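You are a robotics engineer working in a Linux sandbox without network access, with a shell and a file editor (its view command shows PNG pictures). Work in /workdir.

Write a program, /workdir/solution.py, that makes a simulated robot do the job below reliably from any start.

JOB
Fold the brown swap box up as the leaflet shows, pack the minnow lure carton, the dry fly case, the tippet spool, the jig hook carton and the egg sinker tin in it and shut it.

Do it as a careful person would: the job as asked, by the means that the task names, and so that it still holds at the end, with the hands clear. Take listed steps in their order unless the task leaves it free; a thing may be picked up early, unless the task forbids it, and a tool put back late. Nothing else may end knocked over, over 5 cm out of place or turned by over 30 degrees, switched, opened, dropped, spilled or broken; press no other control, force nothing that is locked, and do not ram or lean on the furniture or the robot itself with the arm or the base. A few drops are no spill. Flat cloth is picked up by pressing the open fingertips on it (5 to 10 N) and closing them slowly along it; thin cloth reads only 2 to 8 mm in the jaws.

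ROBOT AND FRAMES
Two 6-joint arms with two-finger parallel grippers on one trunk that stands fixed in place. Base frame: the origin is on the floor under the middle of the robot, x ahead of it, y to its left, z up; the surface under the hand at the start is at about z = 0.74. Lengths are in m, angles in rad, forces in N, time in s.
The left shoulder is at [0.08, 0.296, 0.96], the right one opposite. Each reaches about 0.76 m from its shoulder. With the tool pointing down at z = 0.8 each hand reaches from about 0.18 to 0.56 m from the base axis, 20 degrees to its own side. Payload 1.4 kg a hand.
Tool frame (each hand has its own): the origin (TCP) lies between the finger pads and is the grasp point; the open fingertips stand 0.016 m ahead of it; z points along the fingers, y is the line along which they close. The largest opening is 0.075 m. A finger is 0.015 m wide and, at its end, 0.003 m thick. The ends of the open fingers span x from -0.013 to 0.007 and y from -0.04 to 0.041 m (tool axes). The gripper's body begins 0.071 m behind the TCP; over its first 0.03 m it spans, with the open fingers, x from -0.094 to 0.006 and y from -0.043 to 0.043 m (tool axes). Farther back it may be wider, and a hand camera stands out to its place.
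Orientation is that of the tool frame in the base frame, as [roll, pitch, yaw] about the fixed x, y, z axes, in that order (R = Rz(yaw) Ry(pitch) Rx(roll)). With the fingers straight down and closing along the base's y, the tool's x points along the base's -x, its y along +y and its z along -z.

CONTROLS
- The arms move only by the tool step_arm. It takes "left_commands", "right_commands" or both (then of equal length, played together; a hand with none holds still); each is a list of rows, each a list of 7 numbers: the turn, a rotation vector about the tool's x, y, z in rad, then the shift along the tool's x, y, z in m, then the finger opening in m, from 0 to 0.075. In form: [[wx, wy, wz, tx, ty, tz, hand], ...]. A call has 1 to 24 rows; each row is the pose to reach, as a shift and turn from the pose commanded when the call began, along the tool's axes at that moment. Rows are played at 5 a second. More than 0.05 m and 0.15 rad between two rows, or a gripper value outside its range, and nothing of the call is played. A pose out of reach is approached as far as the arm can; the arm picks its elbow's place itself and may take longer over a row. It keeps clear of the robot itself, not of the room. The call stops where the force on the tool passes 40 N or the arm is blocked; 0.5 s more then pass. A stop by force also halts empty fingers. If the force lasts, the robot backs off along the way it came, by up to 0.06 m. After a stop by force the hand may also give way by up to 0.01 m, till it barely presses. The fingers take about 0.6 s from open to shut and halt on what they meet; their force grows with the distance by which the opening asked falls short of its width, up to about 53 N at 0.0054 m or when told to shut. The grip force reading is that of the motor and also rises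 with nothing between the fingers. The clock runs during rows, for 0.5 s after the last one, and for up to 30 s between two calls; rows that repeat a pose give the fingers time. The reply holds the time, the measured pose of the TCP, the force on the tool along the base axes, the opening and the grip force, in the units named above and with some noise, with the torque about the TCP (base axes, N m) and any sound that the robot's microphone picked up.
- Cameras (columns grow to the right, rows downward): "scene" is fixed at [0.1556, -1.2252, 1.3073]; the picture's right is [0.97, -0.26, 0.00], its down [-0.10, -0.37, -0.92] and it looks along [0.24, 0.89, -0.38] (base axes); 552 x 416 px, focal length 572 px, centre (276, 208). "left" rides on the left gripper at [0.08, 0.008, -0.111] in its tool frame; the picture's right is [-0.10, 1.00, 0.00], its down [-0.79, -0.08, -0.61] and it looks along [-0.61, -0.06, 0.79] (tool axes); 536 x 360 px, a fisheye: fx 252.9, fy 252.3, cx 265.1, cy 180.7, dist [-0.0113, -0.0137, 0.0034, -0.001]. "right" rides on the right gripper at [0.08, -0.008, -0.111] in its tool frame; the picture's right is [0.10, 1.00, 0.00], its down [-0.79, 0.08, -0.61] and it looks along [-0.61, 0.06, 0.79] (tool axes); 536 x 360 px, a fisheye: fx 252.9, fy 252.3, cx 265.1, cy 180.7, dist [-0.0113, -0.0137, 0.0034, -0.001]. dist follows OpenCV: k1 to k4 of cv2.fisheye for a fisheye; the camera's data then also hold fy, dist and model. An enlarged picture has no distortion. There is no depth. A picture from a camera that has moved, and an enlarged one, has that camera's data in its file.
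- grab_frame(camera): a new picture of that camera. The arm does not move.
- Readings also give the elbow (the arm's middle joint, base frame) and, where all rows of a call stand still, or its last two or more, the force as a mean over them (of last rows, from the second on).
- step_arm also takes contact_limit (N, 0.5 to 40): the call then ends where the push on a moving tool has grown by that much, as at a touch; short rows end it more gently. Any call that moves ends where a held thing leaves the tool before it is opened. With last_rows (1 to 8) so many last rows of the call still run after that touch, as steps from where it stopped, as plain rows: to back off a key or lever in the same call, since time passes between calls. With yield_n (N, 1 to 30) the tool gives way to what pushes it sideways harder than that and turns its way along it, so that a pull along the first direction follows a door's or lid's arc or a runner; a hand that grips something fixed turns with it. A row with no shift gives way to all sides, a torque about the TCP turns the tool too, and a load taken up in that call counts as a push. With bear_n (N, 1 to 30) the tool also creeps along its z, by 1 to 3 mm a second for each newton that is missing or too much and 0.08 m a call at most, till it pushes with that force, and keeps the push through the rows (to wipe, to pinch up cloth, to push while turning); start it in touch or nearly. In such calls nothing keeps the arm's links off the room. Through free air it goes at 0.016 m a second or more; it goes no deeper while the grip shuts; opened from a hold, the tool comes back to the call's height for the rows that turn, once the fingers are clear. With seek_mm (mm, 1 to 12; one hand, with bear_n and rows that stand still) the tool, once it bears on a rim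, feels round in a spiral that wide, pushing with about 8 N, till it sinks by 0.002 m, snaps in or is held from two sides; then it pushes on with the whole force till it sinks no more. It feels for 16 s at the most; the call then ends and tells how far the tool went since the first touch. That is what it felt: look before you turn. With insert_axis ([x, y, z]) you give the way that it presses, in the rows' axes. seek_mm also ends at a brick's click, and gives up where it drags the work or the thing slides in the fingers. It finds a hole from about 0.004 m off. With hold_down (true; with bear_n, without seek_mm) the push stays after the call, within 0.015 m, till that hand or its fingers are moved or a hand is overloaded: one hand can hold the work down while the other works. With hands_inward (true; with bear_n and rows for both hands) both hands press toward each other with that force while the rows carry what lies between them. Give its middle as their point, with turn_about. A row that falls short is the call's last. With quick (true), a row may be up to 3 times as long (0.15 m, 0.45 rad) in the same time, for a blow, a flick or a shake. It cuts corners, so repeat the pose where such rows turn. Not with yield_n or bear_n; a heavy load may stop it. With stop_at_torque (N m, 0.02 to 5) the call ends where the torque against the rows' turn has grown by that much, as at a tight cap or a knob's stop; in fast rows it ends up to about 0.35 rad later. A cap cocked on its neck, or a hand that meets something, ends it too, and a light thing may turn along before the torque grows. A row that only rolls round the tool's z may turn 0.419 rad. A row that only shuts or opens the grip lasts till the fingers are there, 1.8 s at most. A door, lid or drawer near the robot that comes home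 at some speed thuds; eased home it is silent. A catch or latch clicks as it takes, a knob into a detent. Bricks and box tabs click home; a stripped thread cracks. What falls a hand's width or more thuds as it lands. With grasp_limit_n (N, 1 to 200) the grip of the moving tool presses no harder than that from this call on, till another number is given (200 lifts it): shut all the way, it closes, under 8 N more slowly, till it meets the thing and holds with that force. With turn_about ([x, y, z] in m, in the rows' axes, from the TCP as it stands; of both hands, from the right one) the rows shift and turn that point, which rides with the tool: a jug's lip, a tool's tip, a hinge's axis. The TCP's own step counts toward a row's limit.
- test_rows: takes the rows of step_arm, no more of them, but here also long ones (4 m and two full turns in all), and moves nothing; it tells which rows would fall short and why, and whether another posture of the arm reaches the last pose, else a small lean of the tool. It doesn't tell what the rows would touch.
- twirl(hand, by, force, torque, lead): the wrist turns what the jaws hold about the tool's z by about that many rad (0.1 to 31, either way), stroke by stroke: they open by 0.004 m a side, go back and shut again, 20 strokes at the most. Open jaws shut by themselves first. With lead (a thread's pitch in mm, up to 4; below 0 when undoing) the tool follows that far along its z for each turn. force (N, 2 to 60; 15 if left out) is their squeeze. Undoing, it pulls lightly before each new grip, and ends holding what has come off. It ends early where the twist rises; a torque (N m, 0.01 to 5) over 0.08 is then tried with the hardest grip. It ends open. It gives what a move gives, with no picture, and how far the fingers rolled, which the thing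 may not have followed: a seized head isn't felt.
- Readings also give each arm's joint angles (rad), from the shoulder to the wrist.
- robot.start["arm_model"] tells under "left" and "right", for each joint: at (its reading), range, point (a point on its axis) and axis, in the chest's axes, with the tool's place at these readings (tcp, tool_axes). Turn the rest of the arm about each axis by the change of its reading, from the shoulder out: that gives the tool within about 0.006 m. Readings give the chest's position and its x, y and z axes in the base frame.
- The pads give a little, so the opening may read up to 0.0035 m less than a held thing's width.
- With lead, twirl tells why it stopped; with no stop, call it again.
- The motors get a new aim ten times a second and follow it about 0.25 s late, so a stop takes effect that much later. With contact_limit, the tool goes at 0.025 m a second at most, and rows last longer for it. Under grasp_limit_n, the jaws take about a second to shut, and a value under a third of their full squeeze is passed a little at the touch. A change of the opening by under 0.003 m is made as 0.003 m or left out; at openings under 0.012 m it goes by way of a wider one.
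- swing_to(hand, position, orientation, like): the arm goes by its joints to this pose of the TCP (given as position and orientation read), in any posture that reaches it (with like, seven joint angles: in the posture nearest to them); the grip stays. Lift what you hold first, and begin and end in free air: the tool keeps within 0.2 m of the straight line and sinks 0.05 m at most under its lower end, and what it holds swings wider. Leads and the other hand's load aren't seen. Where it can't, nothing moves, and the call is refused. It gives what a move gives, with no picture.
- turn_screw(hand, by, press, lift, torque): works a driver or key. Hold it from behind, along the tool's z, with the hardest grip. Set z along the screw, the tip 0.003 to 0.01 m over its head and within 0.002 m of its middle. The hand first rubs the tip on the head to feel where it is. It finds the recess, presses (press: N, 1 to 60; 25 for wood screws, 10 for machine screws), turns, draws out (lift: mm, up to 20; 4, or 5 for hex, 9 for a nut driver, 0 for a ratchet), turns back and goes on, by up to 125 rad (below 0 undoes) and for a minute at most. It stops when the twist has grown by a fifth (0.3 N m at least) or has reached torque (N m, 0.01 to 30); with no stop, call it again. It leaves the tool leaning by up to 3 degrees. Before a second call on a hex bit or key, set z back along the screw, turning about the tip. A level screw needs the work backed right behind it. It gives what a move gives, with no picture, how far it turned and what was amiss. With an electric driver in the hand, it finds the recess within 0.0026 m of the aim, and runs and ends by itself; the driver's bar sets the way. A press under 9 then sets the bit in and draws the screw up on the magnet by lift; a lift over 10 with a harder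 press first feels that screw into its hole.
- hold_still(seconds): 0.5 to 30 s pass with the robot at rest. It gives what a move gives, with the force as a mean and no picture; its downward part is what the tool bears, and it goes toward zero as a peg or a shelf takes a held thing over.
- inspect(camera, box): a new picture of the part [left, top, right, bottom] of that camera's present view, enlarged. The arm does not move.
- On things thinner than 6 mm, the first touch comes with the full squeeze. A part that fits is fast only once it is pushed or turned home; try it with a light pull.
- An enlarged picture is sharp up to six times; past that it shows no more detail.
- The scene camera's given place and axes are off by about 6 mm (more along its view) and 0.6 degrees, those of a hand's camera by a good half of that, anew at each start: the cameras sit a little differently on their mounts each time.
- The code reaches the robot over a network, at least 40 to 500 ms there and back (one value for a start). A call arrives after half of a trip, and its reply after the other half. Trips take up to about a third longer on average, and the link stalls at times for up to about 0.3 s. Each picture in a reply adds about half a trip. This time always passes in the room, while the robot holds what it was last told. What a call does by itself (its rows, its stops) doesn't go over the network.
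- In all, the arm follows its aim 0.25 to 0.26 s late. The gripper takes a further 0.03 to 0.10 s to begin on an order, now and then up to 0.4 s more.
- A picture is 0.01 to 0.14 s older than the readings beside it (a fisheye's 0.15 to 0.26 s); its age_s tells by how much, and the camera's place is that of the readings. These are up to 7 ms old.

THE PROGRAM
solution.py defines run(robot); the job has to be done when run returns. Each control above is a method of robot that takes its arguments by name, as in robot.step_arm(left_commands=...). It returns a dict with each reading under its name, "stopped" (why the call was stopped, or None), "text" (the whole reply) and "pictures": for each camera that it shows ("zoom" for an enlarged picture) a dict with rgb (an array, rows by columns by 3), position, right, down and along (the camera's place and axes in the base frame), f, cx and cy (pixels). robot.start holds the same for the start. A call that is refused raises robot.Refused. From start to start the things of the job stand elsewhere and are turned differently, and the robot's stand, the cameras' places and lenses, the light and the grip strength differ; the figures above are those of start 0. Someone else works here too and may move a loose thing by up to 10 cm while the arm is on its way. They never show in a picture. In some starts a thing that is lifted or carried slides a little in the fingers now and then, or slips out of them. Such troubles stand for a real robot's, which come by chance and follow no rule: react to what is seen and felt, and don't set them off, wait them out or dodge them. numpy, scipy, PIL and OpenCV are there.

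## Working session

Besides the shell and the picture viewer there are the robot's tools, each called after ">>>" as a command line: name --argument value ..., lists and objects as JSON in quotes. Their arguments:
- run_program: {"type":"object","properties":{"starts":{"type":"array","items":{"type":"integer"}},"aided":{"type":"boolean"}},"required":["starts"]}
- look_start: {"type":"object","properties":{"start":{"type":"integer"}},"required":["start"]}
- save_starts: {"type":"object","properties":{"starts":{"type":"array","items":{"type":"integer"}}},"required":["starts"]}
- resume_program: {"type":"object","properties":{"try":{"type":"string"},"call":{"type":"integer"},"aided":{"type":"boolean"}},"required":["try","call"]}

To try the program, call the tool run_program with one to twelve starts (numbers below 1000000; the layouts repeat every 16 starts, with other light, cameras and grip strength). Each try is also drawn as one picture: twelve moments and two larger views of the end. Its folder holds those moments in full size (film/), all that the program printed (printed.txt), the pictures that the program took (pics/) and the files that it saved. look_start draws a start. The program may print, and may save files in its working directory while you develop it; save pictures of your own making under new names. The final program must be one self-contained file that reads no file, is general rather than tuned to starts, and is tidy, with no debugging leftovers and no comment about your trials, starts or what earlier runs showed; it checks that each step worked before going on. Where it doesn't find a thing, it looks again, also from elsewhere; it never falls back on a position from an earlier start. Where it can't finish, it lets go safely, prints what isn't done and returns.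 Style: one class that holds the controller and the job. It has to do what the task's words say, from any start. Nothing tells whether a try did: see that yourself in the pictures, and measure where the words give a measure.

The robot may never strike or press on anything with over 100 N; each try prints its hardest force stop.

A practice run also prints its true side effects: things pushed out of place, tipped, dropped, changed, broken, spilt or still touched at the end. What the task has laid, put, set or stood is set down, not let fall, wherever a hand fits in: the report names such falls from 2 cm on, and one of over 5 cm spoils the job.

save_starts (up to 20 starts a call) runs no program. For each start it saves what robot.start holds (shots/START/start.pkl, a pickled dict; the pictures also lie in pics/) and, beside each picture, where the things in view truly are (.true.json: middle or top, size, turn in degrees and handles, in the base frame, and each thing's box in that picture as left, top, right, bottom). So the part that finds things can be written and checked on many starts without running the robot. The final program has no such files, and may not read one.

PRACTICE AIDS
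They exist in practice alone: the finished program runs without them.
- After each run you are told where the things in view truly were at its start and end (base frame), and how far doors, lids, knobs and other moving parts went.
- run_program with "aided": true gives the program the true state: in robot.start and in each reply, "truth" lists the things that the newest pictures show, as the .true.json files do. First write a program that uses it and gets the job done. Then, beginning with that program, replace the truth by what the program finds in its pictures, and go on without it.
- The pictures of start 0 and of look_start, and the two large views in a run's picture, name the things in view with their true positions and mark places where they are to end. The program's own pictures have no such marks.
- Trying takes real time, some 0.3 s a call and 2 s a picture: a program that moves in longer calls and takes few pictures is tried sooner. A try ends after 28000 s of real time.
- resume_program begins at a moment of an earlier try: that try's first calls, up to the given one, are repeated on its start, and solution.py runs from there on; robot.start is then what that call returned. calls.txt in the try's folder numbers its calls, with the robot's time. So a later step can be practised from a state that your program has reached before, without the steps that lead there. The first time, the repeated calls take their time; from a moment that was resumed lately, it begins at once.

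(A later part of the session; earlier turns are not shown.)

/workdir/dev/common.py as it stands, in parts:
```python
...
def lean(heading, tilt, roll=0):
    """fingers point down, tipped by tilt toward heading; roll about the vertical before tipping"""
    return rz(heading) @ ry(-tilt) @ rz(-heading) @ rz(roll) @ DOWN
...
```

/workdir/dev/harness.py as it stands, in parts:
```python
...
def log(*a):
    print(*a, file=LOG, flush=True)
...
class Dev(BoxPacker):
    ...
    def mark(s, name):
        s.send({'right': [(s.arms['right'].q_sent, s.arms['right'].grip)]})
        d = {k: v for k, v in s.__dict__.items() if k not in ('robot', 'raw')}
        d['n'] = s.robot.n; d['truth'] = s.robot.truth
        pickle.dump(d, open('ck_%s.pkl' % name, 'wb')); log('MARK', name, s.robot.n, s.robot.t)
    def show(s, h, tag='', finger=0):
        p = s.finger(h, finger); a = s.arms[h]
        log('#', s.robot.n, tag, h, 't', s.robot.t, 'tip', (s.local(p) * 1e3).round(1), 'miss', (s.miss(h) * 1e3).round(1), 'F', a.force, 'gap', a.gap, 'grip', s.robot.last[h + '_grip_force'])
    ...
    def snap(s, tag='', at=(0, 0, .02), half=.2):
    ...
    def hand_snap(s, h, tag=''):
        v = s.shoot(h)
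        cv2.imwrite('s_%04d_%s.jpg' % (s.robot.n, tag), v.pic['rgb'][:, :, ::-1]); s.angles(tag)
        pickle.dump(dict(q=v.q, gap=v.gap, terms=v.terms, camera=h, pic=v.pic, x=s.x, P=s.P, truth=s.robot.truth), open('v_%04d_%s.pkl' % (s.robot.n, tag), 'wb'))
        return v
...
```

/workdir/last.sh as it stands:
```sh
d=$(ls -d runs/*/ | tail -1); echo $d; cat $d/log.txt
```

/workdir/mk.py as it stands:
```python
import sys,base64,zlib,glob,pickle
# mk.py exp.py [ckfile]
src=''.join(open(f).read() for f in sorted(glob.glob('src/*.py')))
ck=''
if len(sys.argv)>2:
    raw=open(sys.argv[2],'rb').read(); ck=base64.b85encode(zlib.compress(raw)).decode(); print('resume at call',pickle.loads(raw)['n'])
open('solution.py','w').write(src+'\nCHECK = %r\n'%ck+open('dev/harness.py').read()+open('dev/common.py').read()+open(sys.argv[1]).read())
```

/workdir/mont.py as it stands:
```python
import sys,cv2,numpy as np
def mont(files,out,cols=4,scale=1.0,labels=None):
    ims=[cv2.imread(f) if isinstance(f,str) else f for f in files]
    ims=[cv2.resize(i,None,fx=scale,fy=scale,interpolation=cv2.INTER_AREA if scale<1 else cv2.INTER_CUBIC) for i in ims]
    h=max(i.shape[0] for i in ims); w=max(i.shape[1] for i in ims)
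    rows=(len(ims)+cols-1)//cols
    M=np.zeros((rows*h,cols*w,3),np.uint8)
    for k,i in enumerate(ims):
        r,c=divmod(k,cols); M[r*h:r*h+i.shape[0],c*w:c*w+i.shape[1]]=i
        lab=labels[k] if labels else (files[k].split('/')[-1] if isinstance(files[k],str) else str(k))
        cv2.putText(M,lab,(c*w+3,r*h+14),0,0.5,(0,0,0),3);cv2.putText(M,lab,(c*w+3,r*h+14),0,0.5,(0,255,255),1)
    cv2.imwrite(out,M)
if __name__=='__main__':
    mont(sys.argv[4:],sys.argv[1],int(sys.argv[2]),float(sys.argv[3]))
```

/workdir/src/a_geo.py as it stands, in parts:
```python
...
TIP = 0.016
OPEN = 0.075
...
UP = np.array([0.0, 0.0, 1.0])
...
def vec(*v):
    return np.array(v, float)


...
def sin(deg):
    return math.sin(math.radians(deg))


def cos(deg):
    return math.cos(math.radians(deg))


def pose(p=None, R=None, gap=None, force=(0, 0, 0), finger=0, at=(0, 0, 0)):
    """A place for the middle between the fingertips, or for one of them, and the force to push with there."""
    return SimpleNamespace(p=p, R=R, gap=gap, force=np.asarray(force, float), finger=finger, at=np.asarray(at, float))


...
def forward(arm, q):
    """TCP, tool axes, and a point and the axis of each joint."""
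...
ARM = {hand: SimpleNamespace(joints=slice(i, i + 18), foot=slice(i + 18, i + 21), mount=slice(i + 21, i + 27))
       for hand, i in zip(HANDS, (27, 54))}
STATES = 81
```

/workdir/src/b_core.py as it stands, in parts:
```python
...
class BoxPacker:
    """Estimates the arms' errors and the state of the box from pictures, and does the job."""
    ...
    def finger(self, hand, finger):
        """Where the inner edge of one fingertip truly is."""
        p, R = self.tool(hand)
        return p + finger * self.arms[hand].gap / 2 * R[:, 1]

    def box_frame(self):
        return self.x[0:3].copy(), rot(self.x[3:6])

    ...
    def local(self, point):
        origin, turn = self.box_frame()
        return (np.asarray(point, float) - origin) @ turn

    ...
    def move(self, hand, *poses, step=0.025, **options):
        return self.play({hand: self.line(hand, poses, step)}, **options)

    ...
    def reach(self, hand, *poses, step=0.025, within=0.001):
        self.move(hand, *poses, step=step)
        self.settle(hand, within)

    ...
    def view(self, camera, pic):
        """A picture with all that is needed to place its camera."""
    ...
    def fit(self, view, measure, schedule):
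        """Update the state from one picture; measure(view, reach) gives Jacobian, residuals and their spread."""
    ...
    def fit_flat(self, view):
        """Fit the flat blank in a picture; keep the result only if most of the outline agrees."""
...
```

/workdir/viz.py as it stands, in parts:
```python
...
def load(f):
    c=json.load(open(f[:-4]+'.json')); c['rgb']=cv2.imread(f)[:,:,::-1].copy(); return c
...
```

>>> resume_program --try "011_start15" --call 57 --aided true

```text
start 15: the program ran to its end; ended at 156 s after 76 calls; force stops 0; side effects: swap box is still touched; picture: runs/012_start15/film.png
truly, at the start (base frame, m): brown swap box middle [0.4, -0.09, 0.741], turned -180.0 degrees; minnow lure carton middle [0.505, 0.23, 0.76], turned -90.0 degrees; brown swap box inside top [0.4, -0.092, 0.743], turned -180.0 degrees; dry fly case middle [0.42, 0.27, 0.757], turned -90.0 degrees; tippet spool middle [0.49, 0.136, 0.757], turned 102.0 degrees; jig hook carton middle [0.42, 0.178, 0.757], turned -90.0 degrees; egg sinker tin middle [0.339, 0.27, 0.758], turned 23.0 degrees; brown swap box right side middle [0.277, -0.09, 0.741], turned to 0.0 degrees (shut 90.0, open 0.0); brown swap box right front ear middle [0.277, 0.015, 0.741], turned to -0.0 degrees (shut 90.0, open 0.0); brown swap box front wall middle [0.4, 0.013, 0.741], turned to -0.0 degrees (shut 90.0, open 0.0); brown swap box right back ear middle [0.277, -0.193, 0.741], turned to 0.0 degrees (shut 90.0, open 0.0); brown swap box wall top middle [0.4, 0.038, 0.741], turned to -0.0 degrees (shut 90.0, open 0.0); brown swap box inner wall middle [0.4, 0.062, 0.741], turned to 0.0 degrees (shut 90.0, open 0.0); brown swap box back wall middle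 [0.4, -0.194, 0.741], turned to -0.0 degrees (shut 90.0, open 0.0); swap goods board middle [0.4, 0.23, 0.744], turned -90.0 degrees; brown swap box right lid wing middle [0.287, -0.294, 0.741], turned to 0.0 degrees (shut 90.0, open 0.0)
truly, at the end (base frame, m): brown swap box middle [0.401, -0.09, 0.742], turned -180.0 degrees; minnow lure carton middle [0.505, 0.23, 0.76], turned -90.0 degrees; brown swap box inside top [0.401, -0.092, 0.743], turned -180.0 degrees; dry fly case middle [0.42, 0.27, 0.757], turned -90.0 degrees; tippet spool middle [0.49, 0.136, 0.757], turned 102.0 degrees; jig hook carton middle [0.42, 0.178, 0.757], turned -90.0 degrees; egg sinker tin middle [0.339, 0.27, 0.758], turned 23.0 degrees; brown swap box front wall middle [0.4, 0.013, 0.742], turned to 0.0 degrees (shut 90.0, open 0.0); brown swap box right side middle [0.278, -0.091, 0.742], turned to 1.0 degrees (shut 90.0, open 0.0); brown swap box left front ear middle [0.523, 0.016, 0.742], turned to 0.0 degrees (shut 90.0, open 0.0); brown swap box wall top middle [0.4, 0.038, 0.742], turned to -0.0 degrees (shut 90.0, open 0.0); brown swap box right back ear middle [0.279, -0.194, 0.742], turned to 0.0 degrees (shut 90.0, open 0.0); brown swap box inner wall middle [0.4, 0.062, 0.742], turned to -0.0 degrees (shut 90.0, open 0.0); brown swap box left side middle [0.524, -0.089, 0.742], turned to 0.0 degrees (shut 90.0, open 0.0); brown swap box right front ear middle [0.277, 0.014, 0.742], turned to 0.0 degrees (shut 90.0, open 0.0); brown swap box back wall middle [0.402, -0.194, 0.742], turned to -0.0 degrees (shut 90.0, open 0.0)
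truly, parts that move: brown swap box right side turns from 90 (shut) to 0 (open) degrees: 0 at the start, 0 to 2.5 on the way, 1 at the end; brown swap box right front ear turns from 90 (shut) to 0 (open) degrees: -0 at the start, -0 to -0 on the way, 0 at the end; brown swap box front wall turns from 90 (shut) to 0 (open) degrees: -0 at the start, -0 to -0 on the way, 0 at the end; brown swap box right back ear turns from 90 (shut) to 0 (open) degrees: 0 at the start, 0 to 0 on the way, 0 at the end; brown swap box wall top turns from 90 (shut) to 0 (open) degrees: -0 at the start, -0 to -0 on the way, -0 at the end; brown swap box inner wall turns from 90 (shut) to 0 (open) degrees: 0 at the start, 0 to 0 on the way, -0 at the end; brown swap box back wall turns from 90 (shut) to 0 (open) degrees: -0 at the start, -0 to -0 on the way, -0 at the end; brown swap box right lid wing turns from 90 (shut) to 0 (open) degrees: 0 at the start, 0 to 0 on the way, 0 at the end
```

```bash
cd /workdir && sh last.sh
```

```text
runs/012_start15/
# 64 touch right t 105.2 tip [-148.6  -29.4    0.9] miss [-1.1  0.8  1.9] F [-0.6 -1.   6.8] gap 0.0749 grip 0.0
# 65 push right t 106.6 tip [-143.1  -30.6    1.6] miss [ 1.3 -0.5  0.8] F [-5.5 -3.3  3.3] gap 0.0749 grip 0.1
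    push {} ([0.4, -0.09, 0.742], -180.0, 0)
# 68 dz1 right t 108.6 tip [-142.7  -30.8    1.8] miss [ 1.7 -0.6  0. ] F [-1.7  0.2 -5.1] gap 0.0749 grip 0.1
    dz1 {} ([0.4, -0.09, 0.742], -180.0, 0)
# 71 dz2 right t 110.5 tip [-143.1  -31.2    1.9] miss [ 1.3 -1.  -1. ] F [-3.7 -0.6 -2.4] gap 0.0749 grip 0.0
    dz2 {'Nside': 0.5} ([0.4, -0.09, 0.742], -180.0, 0)
# 74 dz3 right t 112.4 tip [-143.1  -31.2    1.9] miss [ 1.2 -1.  -2. ] F [-3.4 -0.1 -3.3] gap 0.0749 grip 0.0
    dz3 {'Nside': 0.6} ([0.4, -0.09, 0.742], -180.0, 0)
# 77 dz4 right t 114.3 tip [-142.2  -30.6    3.2] miss [ 2.  -0.5 -1.5] F [-3.3 -0.2 -3.6] gap 0.0749 grip 0.0
    dz4 {'Nside': 1.8} ([0.4, -0.09, 0.742], -180.0, 0)
# 80 dz5 right t 116.2 tip [-142.7  -31.3    3.5] miss [ 1.4 -1.1 -2.3] F [-3.1 -0.8 -2.6] gap 0.0749 grip 0.3
    dz5 {'Nside': 2.4} ([0.4, -0.09, 0.742], -180.0, 0)
# 83 dz6 right t 118.1 tip [-142.6  -31.1    4. ] miss [ 1.4 -0.9 -2.7] F [-2.4  0.3 -4.2] gap 0.0749 grip 0.0
    dz6 {'Nside': 2.5} ([0.4, -0.09, 0.742], -180.0, 0)
# 86 dz8 right t 120.5 tip [-128.1  -24.9   12.5] miss [15.1  5.   5.3] F [ 0.3  1.5 -2.4] gap 0.0749 grip 0.1
    dz8 {'Nside': 1.3} ([0.4, -0.09, 0.742], -180.0, 0)
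# 89 dz10 right t 122.8 tip [-126.   -23.7   14.8] miss [16.7  6.2  6. ] F [-0.2  1.  -2. ] gap 0.0749 grip 0.0
    dz10 {'Nside': 1.3} ([0.4, -0.09, 0.742], -180.0, 0)
# 92 dz13 right t 125.3 tip [-122.1  -19.8   18.1] miss [19.7  9.9  6.7] F [-0.3 -0.1 -3.2] gap 0.0749 grip 0.1
    dz13 {'Nside': 1.3} ([0.401, -0.09, 0.742], -180.0, 0)
# 102 touch right t 134.2 tip [-150.1  -31.2    2.1] miss [-2.5 -1.   2.9] F [-2.9 -0.6  7.6] gap 0.0749 grip 0.1
# 103 push right t 135.8 tip [-142.7  -31.     3.7] miss [ 1.7 -1.   1.8] F [-4.6 -3.2 -0.5] gap 0.0749 grip 0.1
    push {'Nside': 1.4} ([0.401, -0.09, 0.742], -180.0, 0)
# 106 dz1 right t 137.7 tip [-142.7  -31.     4.4] miss [ 1.7 -0.9  1.4] F [-1.9 -0.2 -5.9] gap 0.0749 grip 0.1
    dz1 {'Nside': 2.0} ([0.401, -0.09, 0.742], -180.0, 0)
# 109 dz2 right t 139.7 tip [-142.7  -31.     4.5] miss [ 1.7 -0.9  0.4] F [-2.7 -0.5 -3.9] gap 0.0749 grip 0.0
    dz2 {'Nside': 1.9} ([0.401, -0.09, 0.742], -180.0, 0)
# 112 dz3 right t 141.6 tip [-137.7  -30.1    7.8] miss [ 6.2 -0.2  3.5] F [-1.5  0.  -4.5] gap 0.0749 grip 0.1
    dz3 {'Nside': 1.0} ([0.401, -0.09, 0.742], -180.0, 0)
# 115 dz4 right t 143.5 tip [-135.4  -29.8    9.8] miss [8.3 0.  4.7] F [-1.2 -0.2 -1.8] gap 0.0749 grip 0.0
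    dz4 {'Nside': 1.0} ([0.401, -0.09, 0.742], -180.0, 0)
# 118 dz5 right t 145.4 tip [-134.7  -29.6   11.2] miss [8.8 0.2 5.2] F [-1.  -0.1 -2.4] gap 0.0749 grip 0.0
    dz5 {'Nside': 1.0} ([0.401, -0.09, 0.742], -180.0, 0)
# 121 dz6 right t 147.3 tip [-134.3  -28.9   12.2] miss [9.1 0.9 5.2] F [-0.5 -1.2 -2.9] gap 0.0749 grip 0.2
    dz6 {'Nside': 1.0} ([0.401, -0.09, 0.742], -180.0, 0)
# 124 dz8 right t 149.7 tip [-130.8  -23.6   15.6] miss [12.   5.9  6.9] F [ 0.9  1.  -2. ] gap 0.0749 grip 0.1
    dz8 {'Nside': 1.0} ([0.401, -0.09, 0.742], -180.0, 0)
# 127 dz10 right t 152.0 tip [-129.1  -20.4   18.9] miss [13.2  8.8  8.5] F [-0.5  0.7 -1.3] gap 0.0749 grip 0.1
    dz10 {'Nside': 1.0} ([0.401, -0.09, 0.742], -180.0, 0)
# 130 dz13 right t 154.5 tip [-126.6  -20.6   21.2] miss [14.8  8.4  7.8] F [-0.5  1.1 -3.1] gap 0.0749 grip 0.0
    dz13 {'Nside': 1.0} ([0.401, -0.09, 0.742], -180.0, 0)
```

```bash
cd /workdir && cat > exp/e8.py <<'E'
def main(b):
    W = b.world; y = -.0
    f = 1
    def span(anchor, end, N, squeeze, extra=0):
        a, e = vec(-.1015 - anchor[0], y, anchor[1]), vec(-.1015 - end[0], y, end[1])
        d = a - e; tilt = math.degrees(math.atan2(d[2], d[0])) + extra
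        R = b.box_frame()[1] @ lean(0, tilt, 90)
        return pose(W(a), R, min(OPEN, np.linalg.norm(d) - squeeze), (0, 0, -N), np.sign(R[0, 1]))
    A = (-.028, .003)
    b.reach('right', span((A[0], .06), (.047, .057), 0, 0), span((A[0], .010), (.047, .007), 0, 0))
    v = b.hand_snap('right', 'look'); log(b.fit_flat(v), b.x[:6])
    b.reach('right', span((A[0], .006), (.047, .003), 0, 0)); b.mark('pre')
    def sh(t):
        b.show('right', t, 1); b.show('right', t, -1); b.hand_snap('right', t)
    b.move('right', span((A[0], .001), (.047, -.002), 2, 0, 1.5), span((A[0], .001), (.047, -.002), 18, 0, 1.5), step=.003); sh('press')
    A = (-.028, .001)
    b.move('right', span(A, (.043, -.002), 18, .005, 1.5), step=.003); sh('sq')
    for th in (5, 10, 15, 22, 30, 40, 50):
        b.move('right', span(A, (.043 * cos(th), -.002 + .043 * sin(th)), 18, .006), step=.002); sh('th%d' % th)
    b.snap('end', (-.1, 0, .02), .12)
E
python3 mk.py exp/e8.py runs/008_start15/ck_cal.pkl
```

```text
resume at call 46
```

>>> resume_program --try "008_start15" --call 46 --aided true

```text
start 15: the program ran to its end; ended at 120 s after 42 calls; force stops 0; side effects: swap box is still touched; picture: runs/013_start15/film.png
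truly, at the start (base frame, m): brown swap box middle [0.4, -0.09, 0.741], turned -180.0 degrees; minnow lure carton middle [0.505, 0.23, 0.76], turned -90.0 degrees; brown swap box inside top [0.4, -0.092, 0.743], turned -180.0 degrees; dry fly case middle [0.42, 0.27, 0.757], turned -90.0 degrees; tippet spool middle [0.49, 0.136, 0.757], turned 102.0 degrees; jig hook carton middle [0.42, 0.178, 0.757], turned -90.0 degrees; egg sinker tin middle [0.339, 0.27, 0.758], turned 23.0 degrees; brown swap box right side middle [0.277, -0.09, 0.741], turned to 0.0 degrees (shut 90.0, open 0.0); brown swap box right front ear middle [0.277, 0.015, 0.741], turned to -0.0 degrees (shut 90.0, open 0.0); brown swap box front wall middle [0.4, 0.013, 0.741], turned to -0.0 degrees (shut 90.0, open 0.0); brown swap box right back ear middle [0.277, -0.193, 0.741], turned to 0.0 degrees (shut 90.0, open 0.0); brown swap box wall top middle [0.4, 0.038, 0.741], turned to -0.0 degrees (shut 90.0, open 0.0); brown swap box inner wall middle [0.4, 0.062, 0.741], turned to 0.0 degrees (shut 90.0, open 0.0); brown swap box back wall middle [0.4, -0.194, 0.741], turned to -0.0 degrees (shut 90.0, open 0.0); swap goods board middle [0.4, 0.23, 0.744], turned -90.0 degrees; brown swap box right lid wing middle [0.287, -0.294, 0.741], turned to 0.0 degrees (shut 90.0, open 0.0)
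truly, at the end (base frame, m): brown swap box middle [0.4, -0.09, 0.741], turned 180.0 degrees; minnow lure carton middle [0.505, 0.23, 0.76], turned -90.0 degrees; brown swap box inside top [0.4, -0.092, 0.743], turned 180.0 degrees; dry fly case middle [0.42, 0.27, 0.757], turned -90.0 degrees; tippet spool middle [0.49, 0.136, 0.757], turned 102.0 degrees; jig hook carton middle [0.42, 0.178, 0.757], turned -90.0 degrees; egg sinker tin middle [0.339, 0.27, 0.758], turned 23.0 degrees; brown swap box right side middle [0.277, -0.09, 0.744], turned to 6.9 degrees (shut 90.0, open 0.0); brown swap box right back ear middle [0.277, -0.192, 0.744], turned to 0.1 degrees (shut 90.0, open 0.0); brown swap box right front ear middle [0.277, 0.015, 0.744], turned to 0.0 degrees (shut 90.0, open 0.0); brown swap box back wall middle [0.4, -0.193, 0.742], turned to 0.0 degrees (shut 90.0, open 0.0); brown swap box front wall middle [0.4, 0.013, 0.742], turned to 0.0 degrees (shut 90.0, open 0.0); brown swap box wall top middle [0.4, 0.038, 0.742], turned to -0.0 degrees (shut 90.0, open 0.0); brown swap box inner wall middle [0.4, 0.063, 0.742], turned to -0.0 degrees (shut 90.0, open 0.0); brown swap box right lid wing middle [0.286, -0.294, 0.742], turned to 0.0 degrees (shut 90.0, open 0.0); brown swap box left side middle [0.523, -0.09, 0.742], turned to 0.0 degrees (shut 90.0, open 0.0)
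truly, parts that move: brown swap box right side turns from 90 (shut) to 0 (open) degrees: 0 at the start, 0 to 23 on the way, 6.9 at the end; brown swap box right front ear turns from 90 (shut) to 0 (open) degrees: -0 at the start, -0 to -0 on the way, 0 at the end; brown swap box front wall turns from 90 (shut) to 0 (open) degrees: -0 at the start, -0 to -0 on the way, 0 at the end; brown swap box right back ear turns from 90 (shut) to 0 (open) degrees: 0 at the start, 0 to 0.1 on the way, 0.1 at the end; brown swap box wall top turns from 90 (shut) to 0 (open) degrees: -0 at the start, -0 to -0 on the way, -0 at the end; brown swap box inner wall turns from 90 (shut) to 0 (open) degrees: 0 at the start, 0 to 0 on the way, -0 at the end; brown swap box back wall turns from 90 (shut) to 0 (open) degrees: -0 at the start, -0 to 0.1 on the way, 0 at the end; brown swap box right lid wing turns from 90 (shut) to 0 (open) degrees: 0 at the start, 0 to 0 on the way, 0 at the end
```

```bash
cd /workdir && sh last.sh
```

```text
runs/013_start15/
    look {} ([0.4, -0.09, 0.741], -180.0, 0)
1.0 [ 0.39550893 -0.09199498  0.7406159  -0.00000707  0.0000233  -0.0082318 ]
MARK pre 59 95.1
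# 60 press right t 96.9 tip [-153.9   -0.1   -1.6] miss [-5.8 -0.2  0.8] F [ 4.1  1.4 20.8] gap 0.0745 grip 0.1
# 60 press right t 96.9 tip [-79.5  -0.4   0.3] miss [-5.8 -0.2  0.8] F [ 4.1  1.4 20.8] gap 0.0745 grip 0.1
    press {} ([0.4, -0.09, 0.741], -180.0, 0)
# 63 sq right t 99.0 tip [-149.2   -0.    -1.4] miss [-8.9 -0.   0.7] F [-3.8 -1.1 21.2] gap 0.0677 grip 8.4
# 63 sq right t 99.0 tip [-81.5  -0.2   0.3] miss [-8.9 -0.   0.7] F [-3.8 -1.1 21.2] gap 0.0677 grip 8.4
    sq {} ([0.398, -0.09, 0.741], -180.0, 0)
# 66 th5 right t 102.0 tip [-148.5   -0.1    3.6] miss [-8.8 -0.1  0.9] F [-4.4 -1.1 22. ] gap 0.0677 grip 14.3
# 66 th5 right t 102.0 tip [-80.9  -0.2   0.8] miss [-8.8 -0.1  0.9] F [-4.4 -1.1 22. ] gap 0.0677 grip 14.3
    th5 {'Nside': 6.6} ([0.398, -0.09, 0.741], -180.0, 0)
# 69 th10 right t 104.3 tip [-147.5   -0.7    6.9] miss [-8.5 -0.7  0.8] F [-4.9 -0.4 20.3] gap 0.067 grip 12.2
# 69 th10 right t 104.3 tip [-80.8  -0.8   0.7] miss [-8.5 -0.7  0.8] F [-4.9 -0.4 20.3] gap 0.067 grip 12.2
    th10 {'Nside': 11.4} ([0.398, -0.09, 0.741], -180.0, 0)
# 72 th15 right t 107.1 tip [-146.2    0.1    9.8] miss [-8.1  0.1  0.6] F [-3.7 -1.9 19.4] gap 0.0666 grip 13.9
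# 72 th15 right t 107.1 tip [-80.3   0.2   0.6] miss [-8.1  0.1  0.6] F [-3.7 -1.9 19.4] gap 0.0666 grip 13.9
    th15 {'Nside': 15.9} ([0.398, -0.09, 0.741], -180.0, 0)
# 75 th22 right t 110.1 tip [-143.2    0.4   14.3] miss [-6.7  0.3  0.5] F [-3.2 -1.5 18.7] gap 0.0659 grip 13.5
# 75 th22 right t 110.1 tip [-78.8   0.5   0.4] miss [-6.7  0.3  0.5] F [-3.2 -1.5 18.7] gap 0.0659 grip 13.5
    th22 {'Nside': 22.9} ([0.398, -0.09, 0.741], -180.0, 0)
# 78 th30 right t 112.7 tip [-139.1    0.6   17.8] miss [-6.6  0.6 -0.5] F [-3.9 -1.7 19.5] gap 0.0612 grip 0.0
# 78 th30 right t 112.7 tip [-80.5   0.7  -0.1] miss [-6.6  0.6 -0.5] F [-3.9 -1.7 19.5] gap 0.0612 grip 0.0
    th30 {'Nside': 6.9} ([0.4, -0.09, 0.741], 180.0, 0)
# 81 th40 right t 115.4 tip [-136.     0.3   23.8] miss [-7.   0.4 -0.5] F [-4.3 -1.9 18. ] gap 0.0608 grip 0.2
# 81 th40 right t 115.4 tip [-80.3   0.4  -0.6] miss [-7.   0.4 -0.5] F [-4.3 -1.9 18. ] gap 0.0608 grip 0.2
    th40 {'Nside': 6.9} ([0.4, -0.09, 0.741], 180.0, 0)
# 84 th50 right t 118.2 tip [-129.5   -0.3   27.4] miss [-6.  -0.2 -1.4] F [-6.5 -2.9 17.9] gap 0.0572 grip 0.1
# 84 th50 right t 118.2 tip [-79.9  -0.3  -1.1] miss [-6.  -0.2 -1.4] F [-6.5 -2.9 17.9] gap 0.0572 grip 0.1
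    th50 {'Nside': 6.9} ([0.4, -0.09, 0.741], 180.0, 0)
    end {'Nside': 6.9} ([0.4, -0.09, 0.741], 180.0, 0)
```

```bash
cd /workdir
cat > exp/e9.py <<'E'
def main(b):
    W = b.world
    b.move('right', pose(None, None, OPEN, finger=1), pose(W((-.12, -.03, .08)), lean(0, 25, 90)))
    RL = lean(-110, 45, -90)
    b.move('left', pose(W((.06, .07, .06)), RL, 0), pose(W((.06, .07, .008))))
    b.move('left', pose(W((.06, .07, .001)), force=(0, 0, -1)), pose(force=(0, 0, -12)), step=.004); b.show('left')
    b.mark('held')
    R = lean(0, 25, 90); f = -np.sign(R[0, 1])
    def at(u, z, F=(0, 0, 0), y=-.04, gap=OPEN): return pose(W((-.1015 - u, y, z)), R, gap, F, f)
    b.reach('right', at(.049, .03), at(.049, .003)); b.move('right', at(.047, -.001)); b.show('right', 'down', f)
    def arc(th, r=.032): return at(r * cos(th) + .002, r * sin(th), 1.5 * vec(sin(th), 0, cos(th)), gap=OPEN if th < 100 else .06)
    b.move('right', at(.040, -.001, (2, 0, 0)), step=.003); b.show('right', 'under', f); b.snap('under', (-.1, 0, .02), .12)
    last = 0
    for top in (30, 60, 90, 110, 130, 150):
        b.move('right', *[arc(t) for t in range(last + 10, top + 1, 10)], step=.004); b.show('right', 'top', f); b.snap('top%d' % top, (-.1, 0, .02), .12)
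        last = max(0, top - 70)
        b.move('right', *[arc(t) for t in range(top - 10, last - 1, -10)], step=.006); b.snap('rel%d' % top, (-.1, 0, .02), .12)
    b.robot.hold_still(seconds=20); b.snap('wait', (-.1, 0, .02), .12)
E
python3 mk.py exp/e9.py runs/013_start15/ck_pre.pkl; python3 - <<'E'
s=open('/workdir/exp/e9.py').read()
pre='''def main(b):
    W = b.world; y = 0
    def span(anchor, end, N, squeeze, extra=0):
        a, e = vec(-.1015 - anchor[0], y, anchor[1]), vec(-.1015 - end[0], y, end[1])
        d = a - e; tilt = math.degrees(math.atan2(d[2], d[0])) + extra
        R = b.box_frame()[1] @ lean(0, tilt, 90)
        return pose(W(a), R, min(OPEN, np.linalg.norm(d) - squeeze), (0, 0, -N), np.sign(R[0, 1]))
    A = (-.028, .000)
    b.move('right', span(A, (.047, -.003), 1, 0, 1.5), span(A, (.047, -.003), 1, 0, 1.5), step=.003); b.show('right', 'touch', 1)
    b.move('right', span(A, (.047, -.003), 18, 0, 1.5), step=.003); b.show('right', 'press', 1)
    b.move('right', span(A, (.043, -.003), 18, .005, 1.5), step=.003); b.show('right', 'sq', 1)
    b.move('right', *[span(A, (.043 * cos(th), -.003 + .043 * sin(th)), 18, .006) for th in range(3, 25, 3)], step=.002); b.snap('pinch', (-.1, 0, .02), .12)
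    b.move('right', pose(gap=OPEN, finger=1), pose(b.finger('right', 1) + .03 * UP, finger=1)); b.snap('pinch_rel', (-.1, 0, .02), .12)
'''
s=s.replace("def main(b):\n    W = b.world\n",pre).replace("pose(None, None, OPEN, finger=1), ","")
open('/workdir/exp/e9.py','w').write(s)
E
python3 mk.py exp/e9.py runs/013_start15/ck_pre.pkl
```

```text
resume at call 59
resume at call 59
```

>>> resume_program --try "013_start15" --call 59 --aided true

```text
start 15: the program ran to its end; ended at 180 s after 46 calls; force stops 0; side effects: swap box is still touched; picture: runs/014_start15/film.png
truly, at the start (base frame, m): brown swap box middle [0.4, -0.09, 0.741], turned -180.0 degrees; minnow lure carton middle [0.505, 0.23, 0.76], turned -90.0 degrees; brown swap box inside top [0.4, -0.092, 0.743], turned -180.0 degrees; dry fly case middle [0.42, 0.27, 0.757], turned -90.0 degrees; tippet spool middle [0.49, 0.136, 0.757], turned 102.0 degrees; jig hook carton middle [0.42, 0.178, 0.757], turned -90.0 degrees; egg sinker tin middle [0.339, 0.27, 0.758], turned 23.0 degrees; brown swap box right side middle [0.277, -0.09, 0.741], turned to 0.0 degrees (shut 90.0, open 0.0); brown swap box right front ear middle [0.277, 0.015, 0.741], turned to -0.0 degrees (shut 90.0, open 0.0); brown swap box front wall middle [0.4, 0.013, 0.741], turned to -0.0 degrees (shut 90.0, open 0.0); brown swap box right back ear middle [0.277, -0.193, 0.741], turned to 0.0 degrees (shut 90.0, open 0.0); brown swap box wall top middle [0.4, 0.038, 0.741], turned to -0.0 degrees (shut 90.0, open 0.0); brown swap box inner wall middle [0.4, 0.062, 0.741], turned to 0.0 degrees (shut 90.0, open 0.0); brown swap box back wall middle [0.4, -0.194, 0.741], turned to -0.0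 degrees (shut 90.0, open 0.0); swap goods board middle [0.4, 0.23, 0.744], turned -90.0 degrees; brown swap box right lid wing middle [0.287, -0.294, 0.741], turned to 0.0 degrees (shut 90.0, open 0.0)
truly, at the end (base frame, m): brown swap box middle [0.401, -0.092, 0.742], turned -179.0 degrees; minnow lure carton middle [0.505, 0.23, 0.76], turned -90.0 degrees; brown swap box inside top [0.401, -0.094, 0.743], turned -179.0 degrees; dry fly case middle [0.42, 0.27, 0.757], turned -90.0 degrees; tippet spool middle [0.49, 0.136, 0.757], turned 102.0 degrees; jig hook carton middle [0.42, 0.178, 0.757], turned -90.0 degrees; egg sinker tin middle [0.339, 0.27, 0.758], turned 23.0 degrees; brown swap box left front ear middle [0.521, 0.016, 0.742], turned to 0.0 degrees (shut 90.0, open 0.0); brown swap box front wall middle [0.398, 0.011, 0.742], turned to 0.0 degrees (shut 90.0, open 0.0); brown swap box wall top middle [0.398, 0.036, 0.742], turned to -0.0 degrees (shut 90.0, open 0.0); brown swap box right side middle [0.278, -0.095, 0.742], turned to -0.0 degrees (shut 90.0, open 0.0); brown swap box left side middle [0.524, -0.089, 0.741], turned to 0.0 degrees (shut 90.0, open 0.0); brown swap box inner wall middle [0.397, 0.06, 0.742], turned to -0.0 degrees (shut 90.0, open 0.0); brown swap box right back ear middle [0.28, -0.198, 0.742], turned to 0.0 degrees (shut 90.0, open 0.0); brown swap box back wall middle [0.403, -0.195, 0.742], turned to -0.0 degrees (shut 90.0, open 0.0); brown swap box right front ear middle [0.275, 0.01, 0.742], turned to 0.1 degrees (shut 90.0, open 0.0)
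truly, parts that move: brown swap box right side turns from 90 (shut) to 0 (open) degrees: 0 at the start, 0 to 1.3 on the way, -0 at the end; brown swap box right front ear turns from 90 (shut) to 0 (open) degrees: -0 at the start, -0 to 0.1 on the way, 0.1 at the end; brown swap box front wall turns from 90 (shut) to 0 (open) degrees: -0 at the start, -0 to -0 on the way, 0 at the end; brown swap box right back ear turns from 90 (shut) to 0 (open) degrees: 0 at the start, 0 to 0 on the way, 0 at the end; brown swap box wall top turns from 90 (shut) to 0 (open) degrees: -0 at the start, -0 to -0 on the way, -0 at the end; brown swap box inner wall turns from 90 (shut) to 0 (open) degrees: 0 at the start, 0 to 0 on the way, -0 at the end; brown swap box back wall turns from 90 (shut) to 0 (open) degrees: -0 at the start, -0 to -0 on the way, -0 at the end; brown swap box right lid wing turns from 90 (shut) to 0 (open) degrees: 0 at the start, 0 to 0 on the way, 0 at the end
```

```bash
cd /workdir && sh last.sh
```

```text
runs/014_start15/
# 60 touch right t 96.5 tip [-148.8   -1.1    0.1] miss [-0.5 -1.1  4.6] F [ 1.  -0.5  8.2] gap 0.0749 grip 0.0
# 61 press right t 98.2 tip [-153.6   -0.9   -2.2] miss [-5.5 -0.9  1.5] F [ 5.3  1.6 23.6] gap 0.0745 grip 0.1
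# 62 sq right t 99.2 tip [-148.7    1.    -1.7] miss [-9.1  1.1  1.5] F [-4.5 -1.  22. ] gap 0.0662 grip 0.5
    pinch {'Nside': 1.3} ([0.398, -0.09, 0.741], -180.0, 0)
    pinch_rel {'Nside': 1.3} ([0.399, -0.09, 0.742], -180.0, 0)
# 70  left t 115.1 tip [61.3 71.8 -0.1] miss [ 1.3  1.8 -1.1] F [-3.6  1.5 12.9] gap 0.0 grip 39.6
MARK held 71 115.9
# 77 down right t 121.8 tip [-148.8  -39.3    1.8] miss [-0.4  0.9  2.9] F [-5.8 -2.5 10.2] gap 0.0749 grip 0.1
# 78 under right t 123.1 tip [-147.7  -39.7    1.9] miss [-6.   0.9  2.5] F [-7.5 -3.7  4.9] gap 0.0749 grip 0.8
    under {'Nside': 0.7} ([0.399, -0.09, 0.742], -180.0, 0)
# 80 top right t 125.3 tip [-126.5  -34.1   18.6] miss [4.5 5.8 3. ] F [-1.2  1.7 -2.6] gap 0.0749 grip 0.1
    top30 {'Nside': 0.8} ([0.401, -0.092, 0.742], -179.0, 0)
    rel30 {} ([0.401, -0.092, 0.741], -179.0, 0)
# 84 top right t 130.1 tip [-112.5  -37.3   31.1] miss [6.5 2.7 4.4] F [-0.1  0.2 -3. ] gap 0.0749 grip 0.0
    top60 {} ([0.401, -0.092, 0.742], -179.0, 0)
    rel60 {} ([0.401, -0.092, 0.741], -179.0, 0)
# 88 top right t 136.6 tip [-96.1 -37.6  34.6] miss [6.8 2.2 3.7] F [-2.5 -2.   0.1] gap 0.0749 grip 0.1
    top90 {} ([0.401, -0.092, 0.742], -179.0, 0)
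    rel90 {} ([0.401, -0.092, 0.742], -179.0, 0)
# 92 top right t 143.2 tip [-86.6 -37.4  31.6] miss [5.6 2.4 2.1] F [-2.4 -1.   1.6] gap 0.0598 grip 0.0
    top110 {} ([0.401, -0.092, 0.742], -179.0, 0)
    rel110 {} ([0.401, -0.092, 0.742], -179.0, 0)
# 96 top right t 149.8 tip [-79.9 -38.8  24.2] miss [2.7 1.1 0. ] F [-3.3 -2.4  0.9] gap 0.0598 grip 0.0
    top130 {} ([0.401, -0.092, 0.742], -179.0, 0)
    rel130 {} ([0.401, -0.092, 0.742], -179.0, 0)
# 100 top right t 156.3 tip [-75.7 -40.8  14. ] miss [-0.  -0.9 -2. ] F [-1.3 -2.   1.1] gap 0.0598 grip 0.0
    top150 {} ([0.401, -0.092, 0.742], -179.0, 0)
    rel150 {} ([0.401, -0.092, 0.742], -179.0, 0)
    wait {} ([0.401, -0.092, 0.742], -179.0, 0)
```

```bash
cd /workdir && ls runs/013_start15/*.jpg | head -20; python3 mont.py v/a.png 2 1 $(ls runs/013_start15/s_*.jpg | sed -n '2p;3p;6p;7p')
cat > t10.py <<'E'
exec(open('src/a_geo.py').read()+open('src/b_core.py').read())
import pickle,sys,glob
from types import SimpleNamespace as NS
np.set_printoptions(suppress=True,precision=2,linewidth=200)
b=BoxPacker(NS(start=pickle.load(open('shots/15/start.pkl','rb'))))
print(np.degrees(pickle.load(open(sorted(glob.glob('runs/013_start15/v_*.pkl'))[0],'rb'))['x'][ARM['right'].joints]))
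for f in sorted(glob.glob('runs/013_start15/v_*.pkl'))[:5]:
    d=pickle.load(open(f,'rb')); b.x=d['x'].copy(); b.P=d['P'].copy(); a=b.arms['right']; a.q=d['q']; a.gap=d['gap']
    v=b.view('right',d['pic']); v.terms=d['terms']
    def tips():
        p,R,_,_=forward(a,v.q+v.terms@b.x[ARM['right'].joints]); p=p+b.x[ARM['right'].foot]+TIP*R[:,2]
        return [(b.local(p+s*a.gap/2*R[:,1])*1e3) for s in (1,-1)]
    t0=tips()
    i=np.arange(STATES)[ARM['right'].joints][:6]; b.P[i,i]+=.03**2
    r=b.fit(v,b.flat_edges,[24,14,8,4,2.5,2.5]); print(f[-12:],len(r),(abs(r)<.8).mean().round(2),t0,tips(),np.degrees(b.x[i]-d['x'][i]))
E
python3 t10.py
```

```text
runs/013_start15/s_0052_look.jpg
runs/013_start15/s_0062_press.jpg
runs/013_start15/s_0065_sq.jpg
runs/013_start15/s_0068_th5.jpg
runs/013_start15/s_0071_th10.jpg
runs/013_start15/s_0074_th15.jpg
runs/013_start15/s_0077_th22.jpg
runs/013_start15/s_0080_th30.jpg
runs/013_start15/s_0083_th40.jpg
runs/013_start15/s_0086_th50.jpg
runs/013_start15/s_0088_end.jpg
[-0.79 -0.6   0.68  0.76 -0.23  2.15 -0.06 -0.   -0.2  -0.02 -0.32 -0.07 -0.24 -0.07 -0.01 -0.06  0.03 -0.03]
052_look.pkl 76 1.0 [array([-148.2 ,   -0.2 ,    7.05]), array([-73.36,  -0.3 ,   9.96])] [array([-147.31,   -1.84,    6.73]), array([-72.48,  -2.06,   9.87])] [-0.18 -0.02  0.16 -0.11  0.24 -0.08]
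62_press.pkl 71 1.0 [array([-153.66,    0.2 ,   -1.51]), array([-79.18,  -0.05,   0.44])] [array([-150.02,   -3.32,   -0.44]), array([-75.58,  -3.68,   2.54])] [-0.31 -0.2   0.04  0.19  1.04 -0.22]
_0065_sq.pkl 67 1.0 [array([-149.17,   -0.05,   -1.38]), array([-81.49,  -0.22,   0.25])] [array([-144.02,   -3.09,   -0.53]), array([-76.37,  -3.48,   2.06])] [-0.5  -0.04 -0.2   0.15  0.99 -0.31]
0068_th5.pkl 64 0.98 [array([-148.51,   -0.12,    3.61]), array([-80.87,  -0.18,   0.76])] [array([-143.18,   -2.25,    2.7 ]), array([-75.5 ,  -2.65,   1.02])] [-0.34  0.29 -0.3  -0.16  1.16 -0.04]
071_th10.pkl 64 0.97 [array([-147.5 ,   -0.67,    6.95]), array([-80.79,  -0.78,   0.69])] [array([-142.01,   -0.68,    5.06]), array([-75.21,  -1.2 ,  -0.03])] [-0.21  0.51 -0.53 -0.38  1.    0.17]
```

View /workdir/v/a.png

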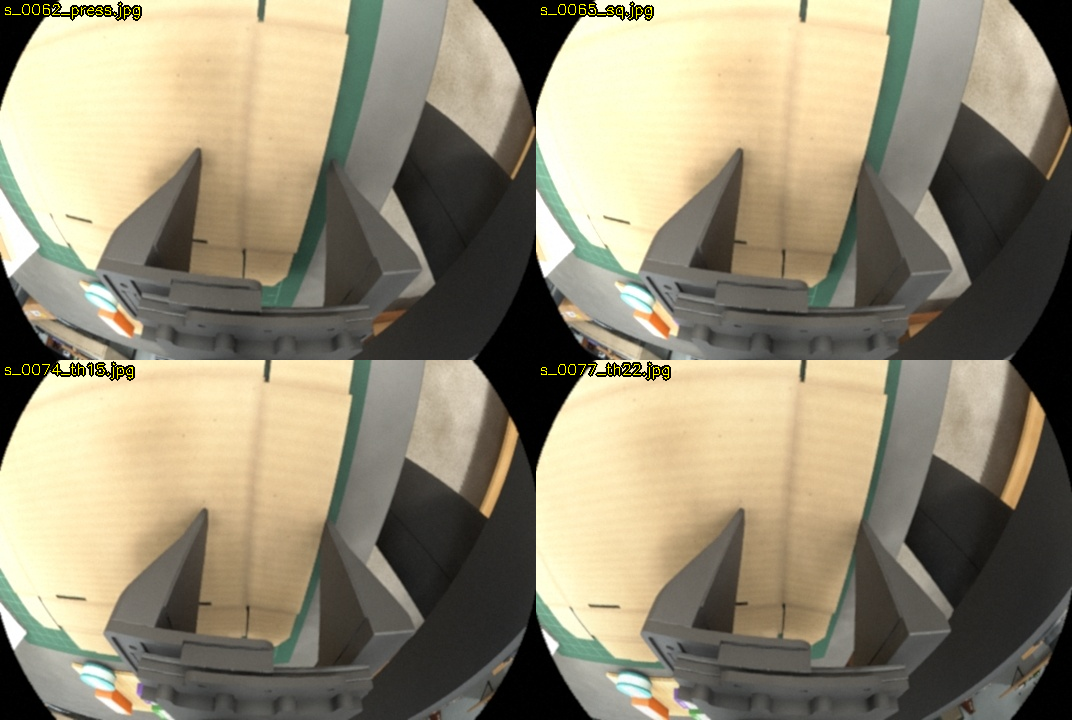

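```bash
cd /workdir
python3 - <<'E'
s=open('/workdir/exp/e9.py').read()
s=s.replace("0, 1.5)","0, 3)").replace("span(A, (.043, -.003), 18, .005, 1.5), step=.003)","span(A, (.043, -.003), 18, .015, 3), *[pose(force=(0,0,-18),finger=1)]*4, step=.003, grasp_limit_n=12)").replace("18, .006) for th in range(3, 25, 3)","18, .015) for th in range(0, 22, 3)")
s=s.replace("*[pose(force=(0,0,-18),finger=1)]*4, ","*[span(A, (.043, -.003), 18, .015, 3)]*4, ")
s=s.replace("b.snap('pinch', (-.1, 0, .02), .12)","b.show('right','pinch',1); b.snap('pinch', (-.1, 0, .02), .12)")
open('/workdir/exp/e9.py','w').write(s)
E
python3 mk.py exp/e9.py runs/013_start15/ck_pre.pkl
```

```text
resume at call 59
```

>>> resume_program --try "013_start15" --call 59 --aided true

```text
start 15: the program ran to its end; ended at 179 s after 44 calls; force stops 0; side effects: swap box is still touched; picture: runs/015_start15/film.png
truly, at the start (base frame, m): brown swap box middle [0.4, -0.09, 0.741], turned -180.0 degrees; minnow lure carton middle [0.505, 0.23, 0.76], turned -90.0 degrees; brown swap box inside top [0.4, -0.092, 0.743], turned -180.0 degrees; dry fly case middle [0.42, 0.27, 0.757], turned -90.0 degrees; tippet spool middle [0.49, 0.136, 0.757], turned 102.0 degrees; jig hook carton middle [0.42, 0.178, 0.757], turned -90.0 degrees; egg sinker tin middle [0.339, 0.27, 0.758], turned 23.0 degrees; brown swap box right side middle [0.277, -0.09, 0.741], turned to 0.0 degrees (shut 90.0, open 0.0); brown swap box right front ear middle [0.277, 0.015, 0.741], turned to -0.0 degrees (shut 90.0, open 0.0); brown swap box front wall middle [0.4, 0.013, 0.741], turned to -0.0 degrees (shut 90.0, open 0.0); brown swap box right back ear middle [0.277, -0.193, 0.741], turned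 to 0.0 degrees (shut 90.0, open 0.0); brown swap box wall top middle [0.4, 0.038, 0.741], turned to -0.0 degrees (shut 90.0, open 0.0); brown swap box inner wall middle [0.4, 0.062, 0.741], turned to 0.0 degrees (shut 90.0, open 0.0); brown swap box back wall middle [0.4, -0.194, 0.741], turned to -0.0 degrees (shut 90.0, open 0.0); swap goods board middle [0.4, 0.23, 0.744], turned -90.0 degrees; brown swap box right lid wing middle [0.287, -0.294, 0.741], turned to 0.0 degrees (shut 90.0, open 0.0)
truly, at the end (base frame, m): brown swap box middle [0.405, -0.095, 0.742], turned -177.0 degrees; minnow lure carton middle [0.505, 0.23, 0.76], turned -90.0 degrees; brown swap box inside top [0.405, -0.097, 0.743], turned -177.0 degrees; dry fly case middle [0.42, 0.27, 0.757], turned -90.0 degrees; tippet spool middle [0.49, 0.136, 0.757], turned 102.0 degrees; jig hook carton middle [0.42, 0.178, 0.757], turned -90.0 degrees; egg sinker tin middle [0.339, 0.27, 0.758], turned 23.0 degrees; brown swap box left front ear middle [0.522, 0.016, 0.742], turned to 1.3 degrees (shut 90.0, open 0.0); brown swap box front wall middle [0.4, 0.008, 0.742], turned to 1.1 degrees (shut 90.0, open 0.0); brown swap box right side middle [0.282, -0.102, 0.743], turned to 4.9 degrees (shut 90.0, open 0.0); brown swap box wall top middle [0.398, 0.033, 0.742], turned to -0.0 degrees (shut 90.0, open 0.0); brown swap box inner wall middle [0.397, 0.057, 0.743], turned to -0.0 degrees (shut 90.0, open 0.0); brown swap box left side middle [0.528, -0.089, 0.742], turned to 0.0 degrees (shut 90.0, open 0.0); brown swap box right back ear middle [0.288, -0.204, 0.743], turned to 0.0 degrees (shut 90.0, open 0.0); brown swap box back wall middle [0.411, -0.198, 0.742], turned to -0.0 degrees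 (shut 90.0, open 0.0); brown swap box right front ear middle [0.277, 0.003, 0.744], turned to 1.1 degrees (shut 90.0, open 0.0)
truly, parts that move: brown swap box right side turns from 90 (shut) to 0 (open) degrees: 0 at the start, 0 to 22.5 on the way, 4.9 at the end; brown swap box right front ear turns from 90 (shut) to 0 (open) degrees: -0 at the start, -0 to 1.1 on the way, 1.1 at the end; brown swap box front wall turns from 90 (shut) to 0 (open) degrees: -0 at the start, -0 to 1.6 on the way, 1.1 at the end; brown swap box right back ear turns from 90 (shut) to 0 (open) degrees: 0 at the start, 0 to 0 on the way, 0 at the end; brown swap box wall top turns from 90 (shut) to 0 (open) degrees: -0 at the start, -0 to -0 on the way, -0 at the end; brown swap box inner wall turns from 90 (shut) to 0 (open) degrees: 0 at the start, 0 to 0 on the way, -0 at the end; brown swap box back wall turns from 90 (shut) to 0 (open) degrees: -0 at the start, -0.9 to -0 on the way, -0 at the end; brown swap box right lid wing turns from 90 (shut) to 0 (open) degrees: 0 at the start, 0 to 0 on the way, 0 at the end
```

```bash
cd /workdir && sh last.sh
```

```text
runs/015_start15/
# 60 touch right t 96.5 tip [-149.6   -0.4    0.3] miss [-1.4 -0.4  6.5] F [ 2.1  1.5 11. ] gap 0.0749 grip 0.0
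# 61 press right t 98.2 tip [-154.7   -0.6   -2.6] miss [-6.8 -0.5  2.7] F [ 3.9  0.3 25.2] gap 0.0742 grip 0.1
# 62 sq right t 100.4 tip [-148.1    1.    -1.3] miss [-16.1   1.2   2.3] F [-4.5 -0.1 22.4] gap 0.0612 grip 13.9
# 63 pinch right t 105.0 tip [-142.1    2.    13.7] miss [-13.4   2.    2.2] F [-2.5  0.1 21.5] gap 0.059 grip 10.4
    pinch {'Nside': 22.5} ([0.399, -0.09, 0.741], -180.0, 0)
    pinch_rel {'Nside': 5.8} ([0.4, -0.091, 0.742], 180.0, 0)
# 70  left t 116.7 tip [60.  70.4  0.1] miss [ 0.   0.4 -0.9] F [ 0.1 -0.5 13.7] gap 0.0 grip 38.7
MARK held 71 117.6
# 75 down right t 121.5 tip [-148.2  -37.3    1.8] miss [0.2 2.7 3. ] F [-4.3 -1.3  6.8] gap 0.0749 grip 0.0
# 76 under right t 122.8 tip [-146.9  -38.     1.9] miss [-5.2  2.4  2.5] F [-8.6 -1.3 10.1] gap 0.0749 grip 0.0
    under {'Nside': 5.8} ([0.4, -0.091, 0.742], 180.0, 0)
# 78 top right t 125.0 tip [-137.4  -46.5   12.7] miss [-5.9 -6.2 -4.2] F [-1.5 -1.  -6.3] gap 0.0749 grip 0.0
    top30 {'Nside': 13.9, 'Nfront ear': 0.6, 'front wall': 1.6, 'back wall': -0.9, 'Ffront ear': 1.5} ([0.403, -0.094, 0.744], -178.0, 2)
    rel30 {'Nside': 7.3, 'Nfront ear': 0.6, 'front wall': 1.1, 'Ffront ear': 1.4} ([0.403, -0.094, 0.742], -178.0, 0)
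# 82 top right t 129.8 tip [-114.2  -37.5   30.2] miss [5.  2.4 3. ] F [-0.8  0.1 -3.2] gap 0.0749 grip 0.0
    top60 {'Nside': 7.2, 'Nfront ear': 1.1, 'front wall': 1.1, 'Ffront ear': 1.3} ([0.405, -0.095, 0.742], -177.0, 0)
    rel60 {'Nfront ear': 1.1, 'front wall': 1.1, 'Ffront ear': 1.3} ([0.405, -0.095, 0.741], -177.0, 0)
# 86 top right t 136.4 tip [-97.5 -39.1  33.7] miss [5.5 0.8 2.7] F [-3.  -2.   1.4] gap 0.0749 grip 0.1
    top90 {'Nside': 4.9, 'Nfront ear': 1.1, 'front wall': 1.1, 'Ffront ear': 1.3} ([0.405, -0.095, 0.742], -177.0, 0)
    rel90 {'Nside': 4.9, 'Nfront ear': 1.1, 'front wall': 1.1, 'Ffront ear': 1.3} ([0.405, -0.095, 0.742], -177.0, 0)
# 90 top right t 142.9 tip [-84.7 -36.8  32.2] miss [7.5 3.  2.9] F [-2.7 -2.4  0.8] gap 0.0598 grip 0.0
    top110 {'Nside': 4.9, 'Nfront ear': 1.1, 'front wall': 1.1, 'Ffront ear': 1.3} ([0.405, -0.095, 0.742], -177.0, 0)
    rel110 {'Nside': 4.9, 'Nfront ear': 1.1, 'front wall': 1.1, 'Ffront ear': 1.3} ([0.405, -0.095, 0.742], -177.0, 0)
# 94 top right t 149.4 tip [-79.6 -40.7  25. ] miss [ 3.  -0.8  0.9] F [-2.5 -1.   1.3] gap 0.0598 grip 0.1
    top130 {'Nside': 4.9, 'Nfront ear': 1.1, 'front wall': 1.1, 'Ffront ear': 1.3} ([0.405, -0.095, 0.742], -177.0, 0)
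    rel130 {'Nside': 4.9, 'Nfront ear': 1.1, 'front wall': 1.1, 'Ffront ear': 1.3} ([0.405, -0.095, 0.742], -177.0, 0)
# 98 top right t 156.0 tip [-74.1 -39.9  14.6] miss [ 1.6  0.  -1.3] F [-1.4 -0.9  2.2] gap 0.0598 grip 0.0
    top150 {'Nside': 4.9, 'Nfront ear': 1.1, 'front wall': 1.1, 'Ffront ear': 1.3} ([0.405, -0.095, 0.742], -177.0, 0)
    rel150 {'Nside': 4.9, 'Nfront ear': 1.1, 'front wall': 1.1, 'Ffront ear': 1.3} ([0.405, -0.095, 0.742], -177.0, 0)
    wait {'Nside': 4.9, 'Nfront ear': 1.1, 'front wall': 1.1, 'Ffront ear': 1.3} ([0.405, -0.095, 0.742], -177.0, 0)
```

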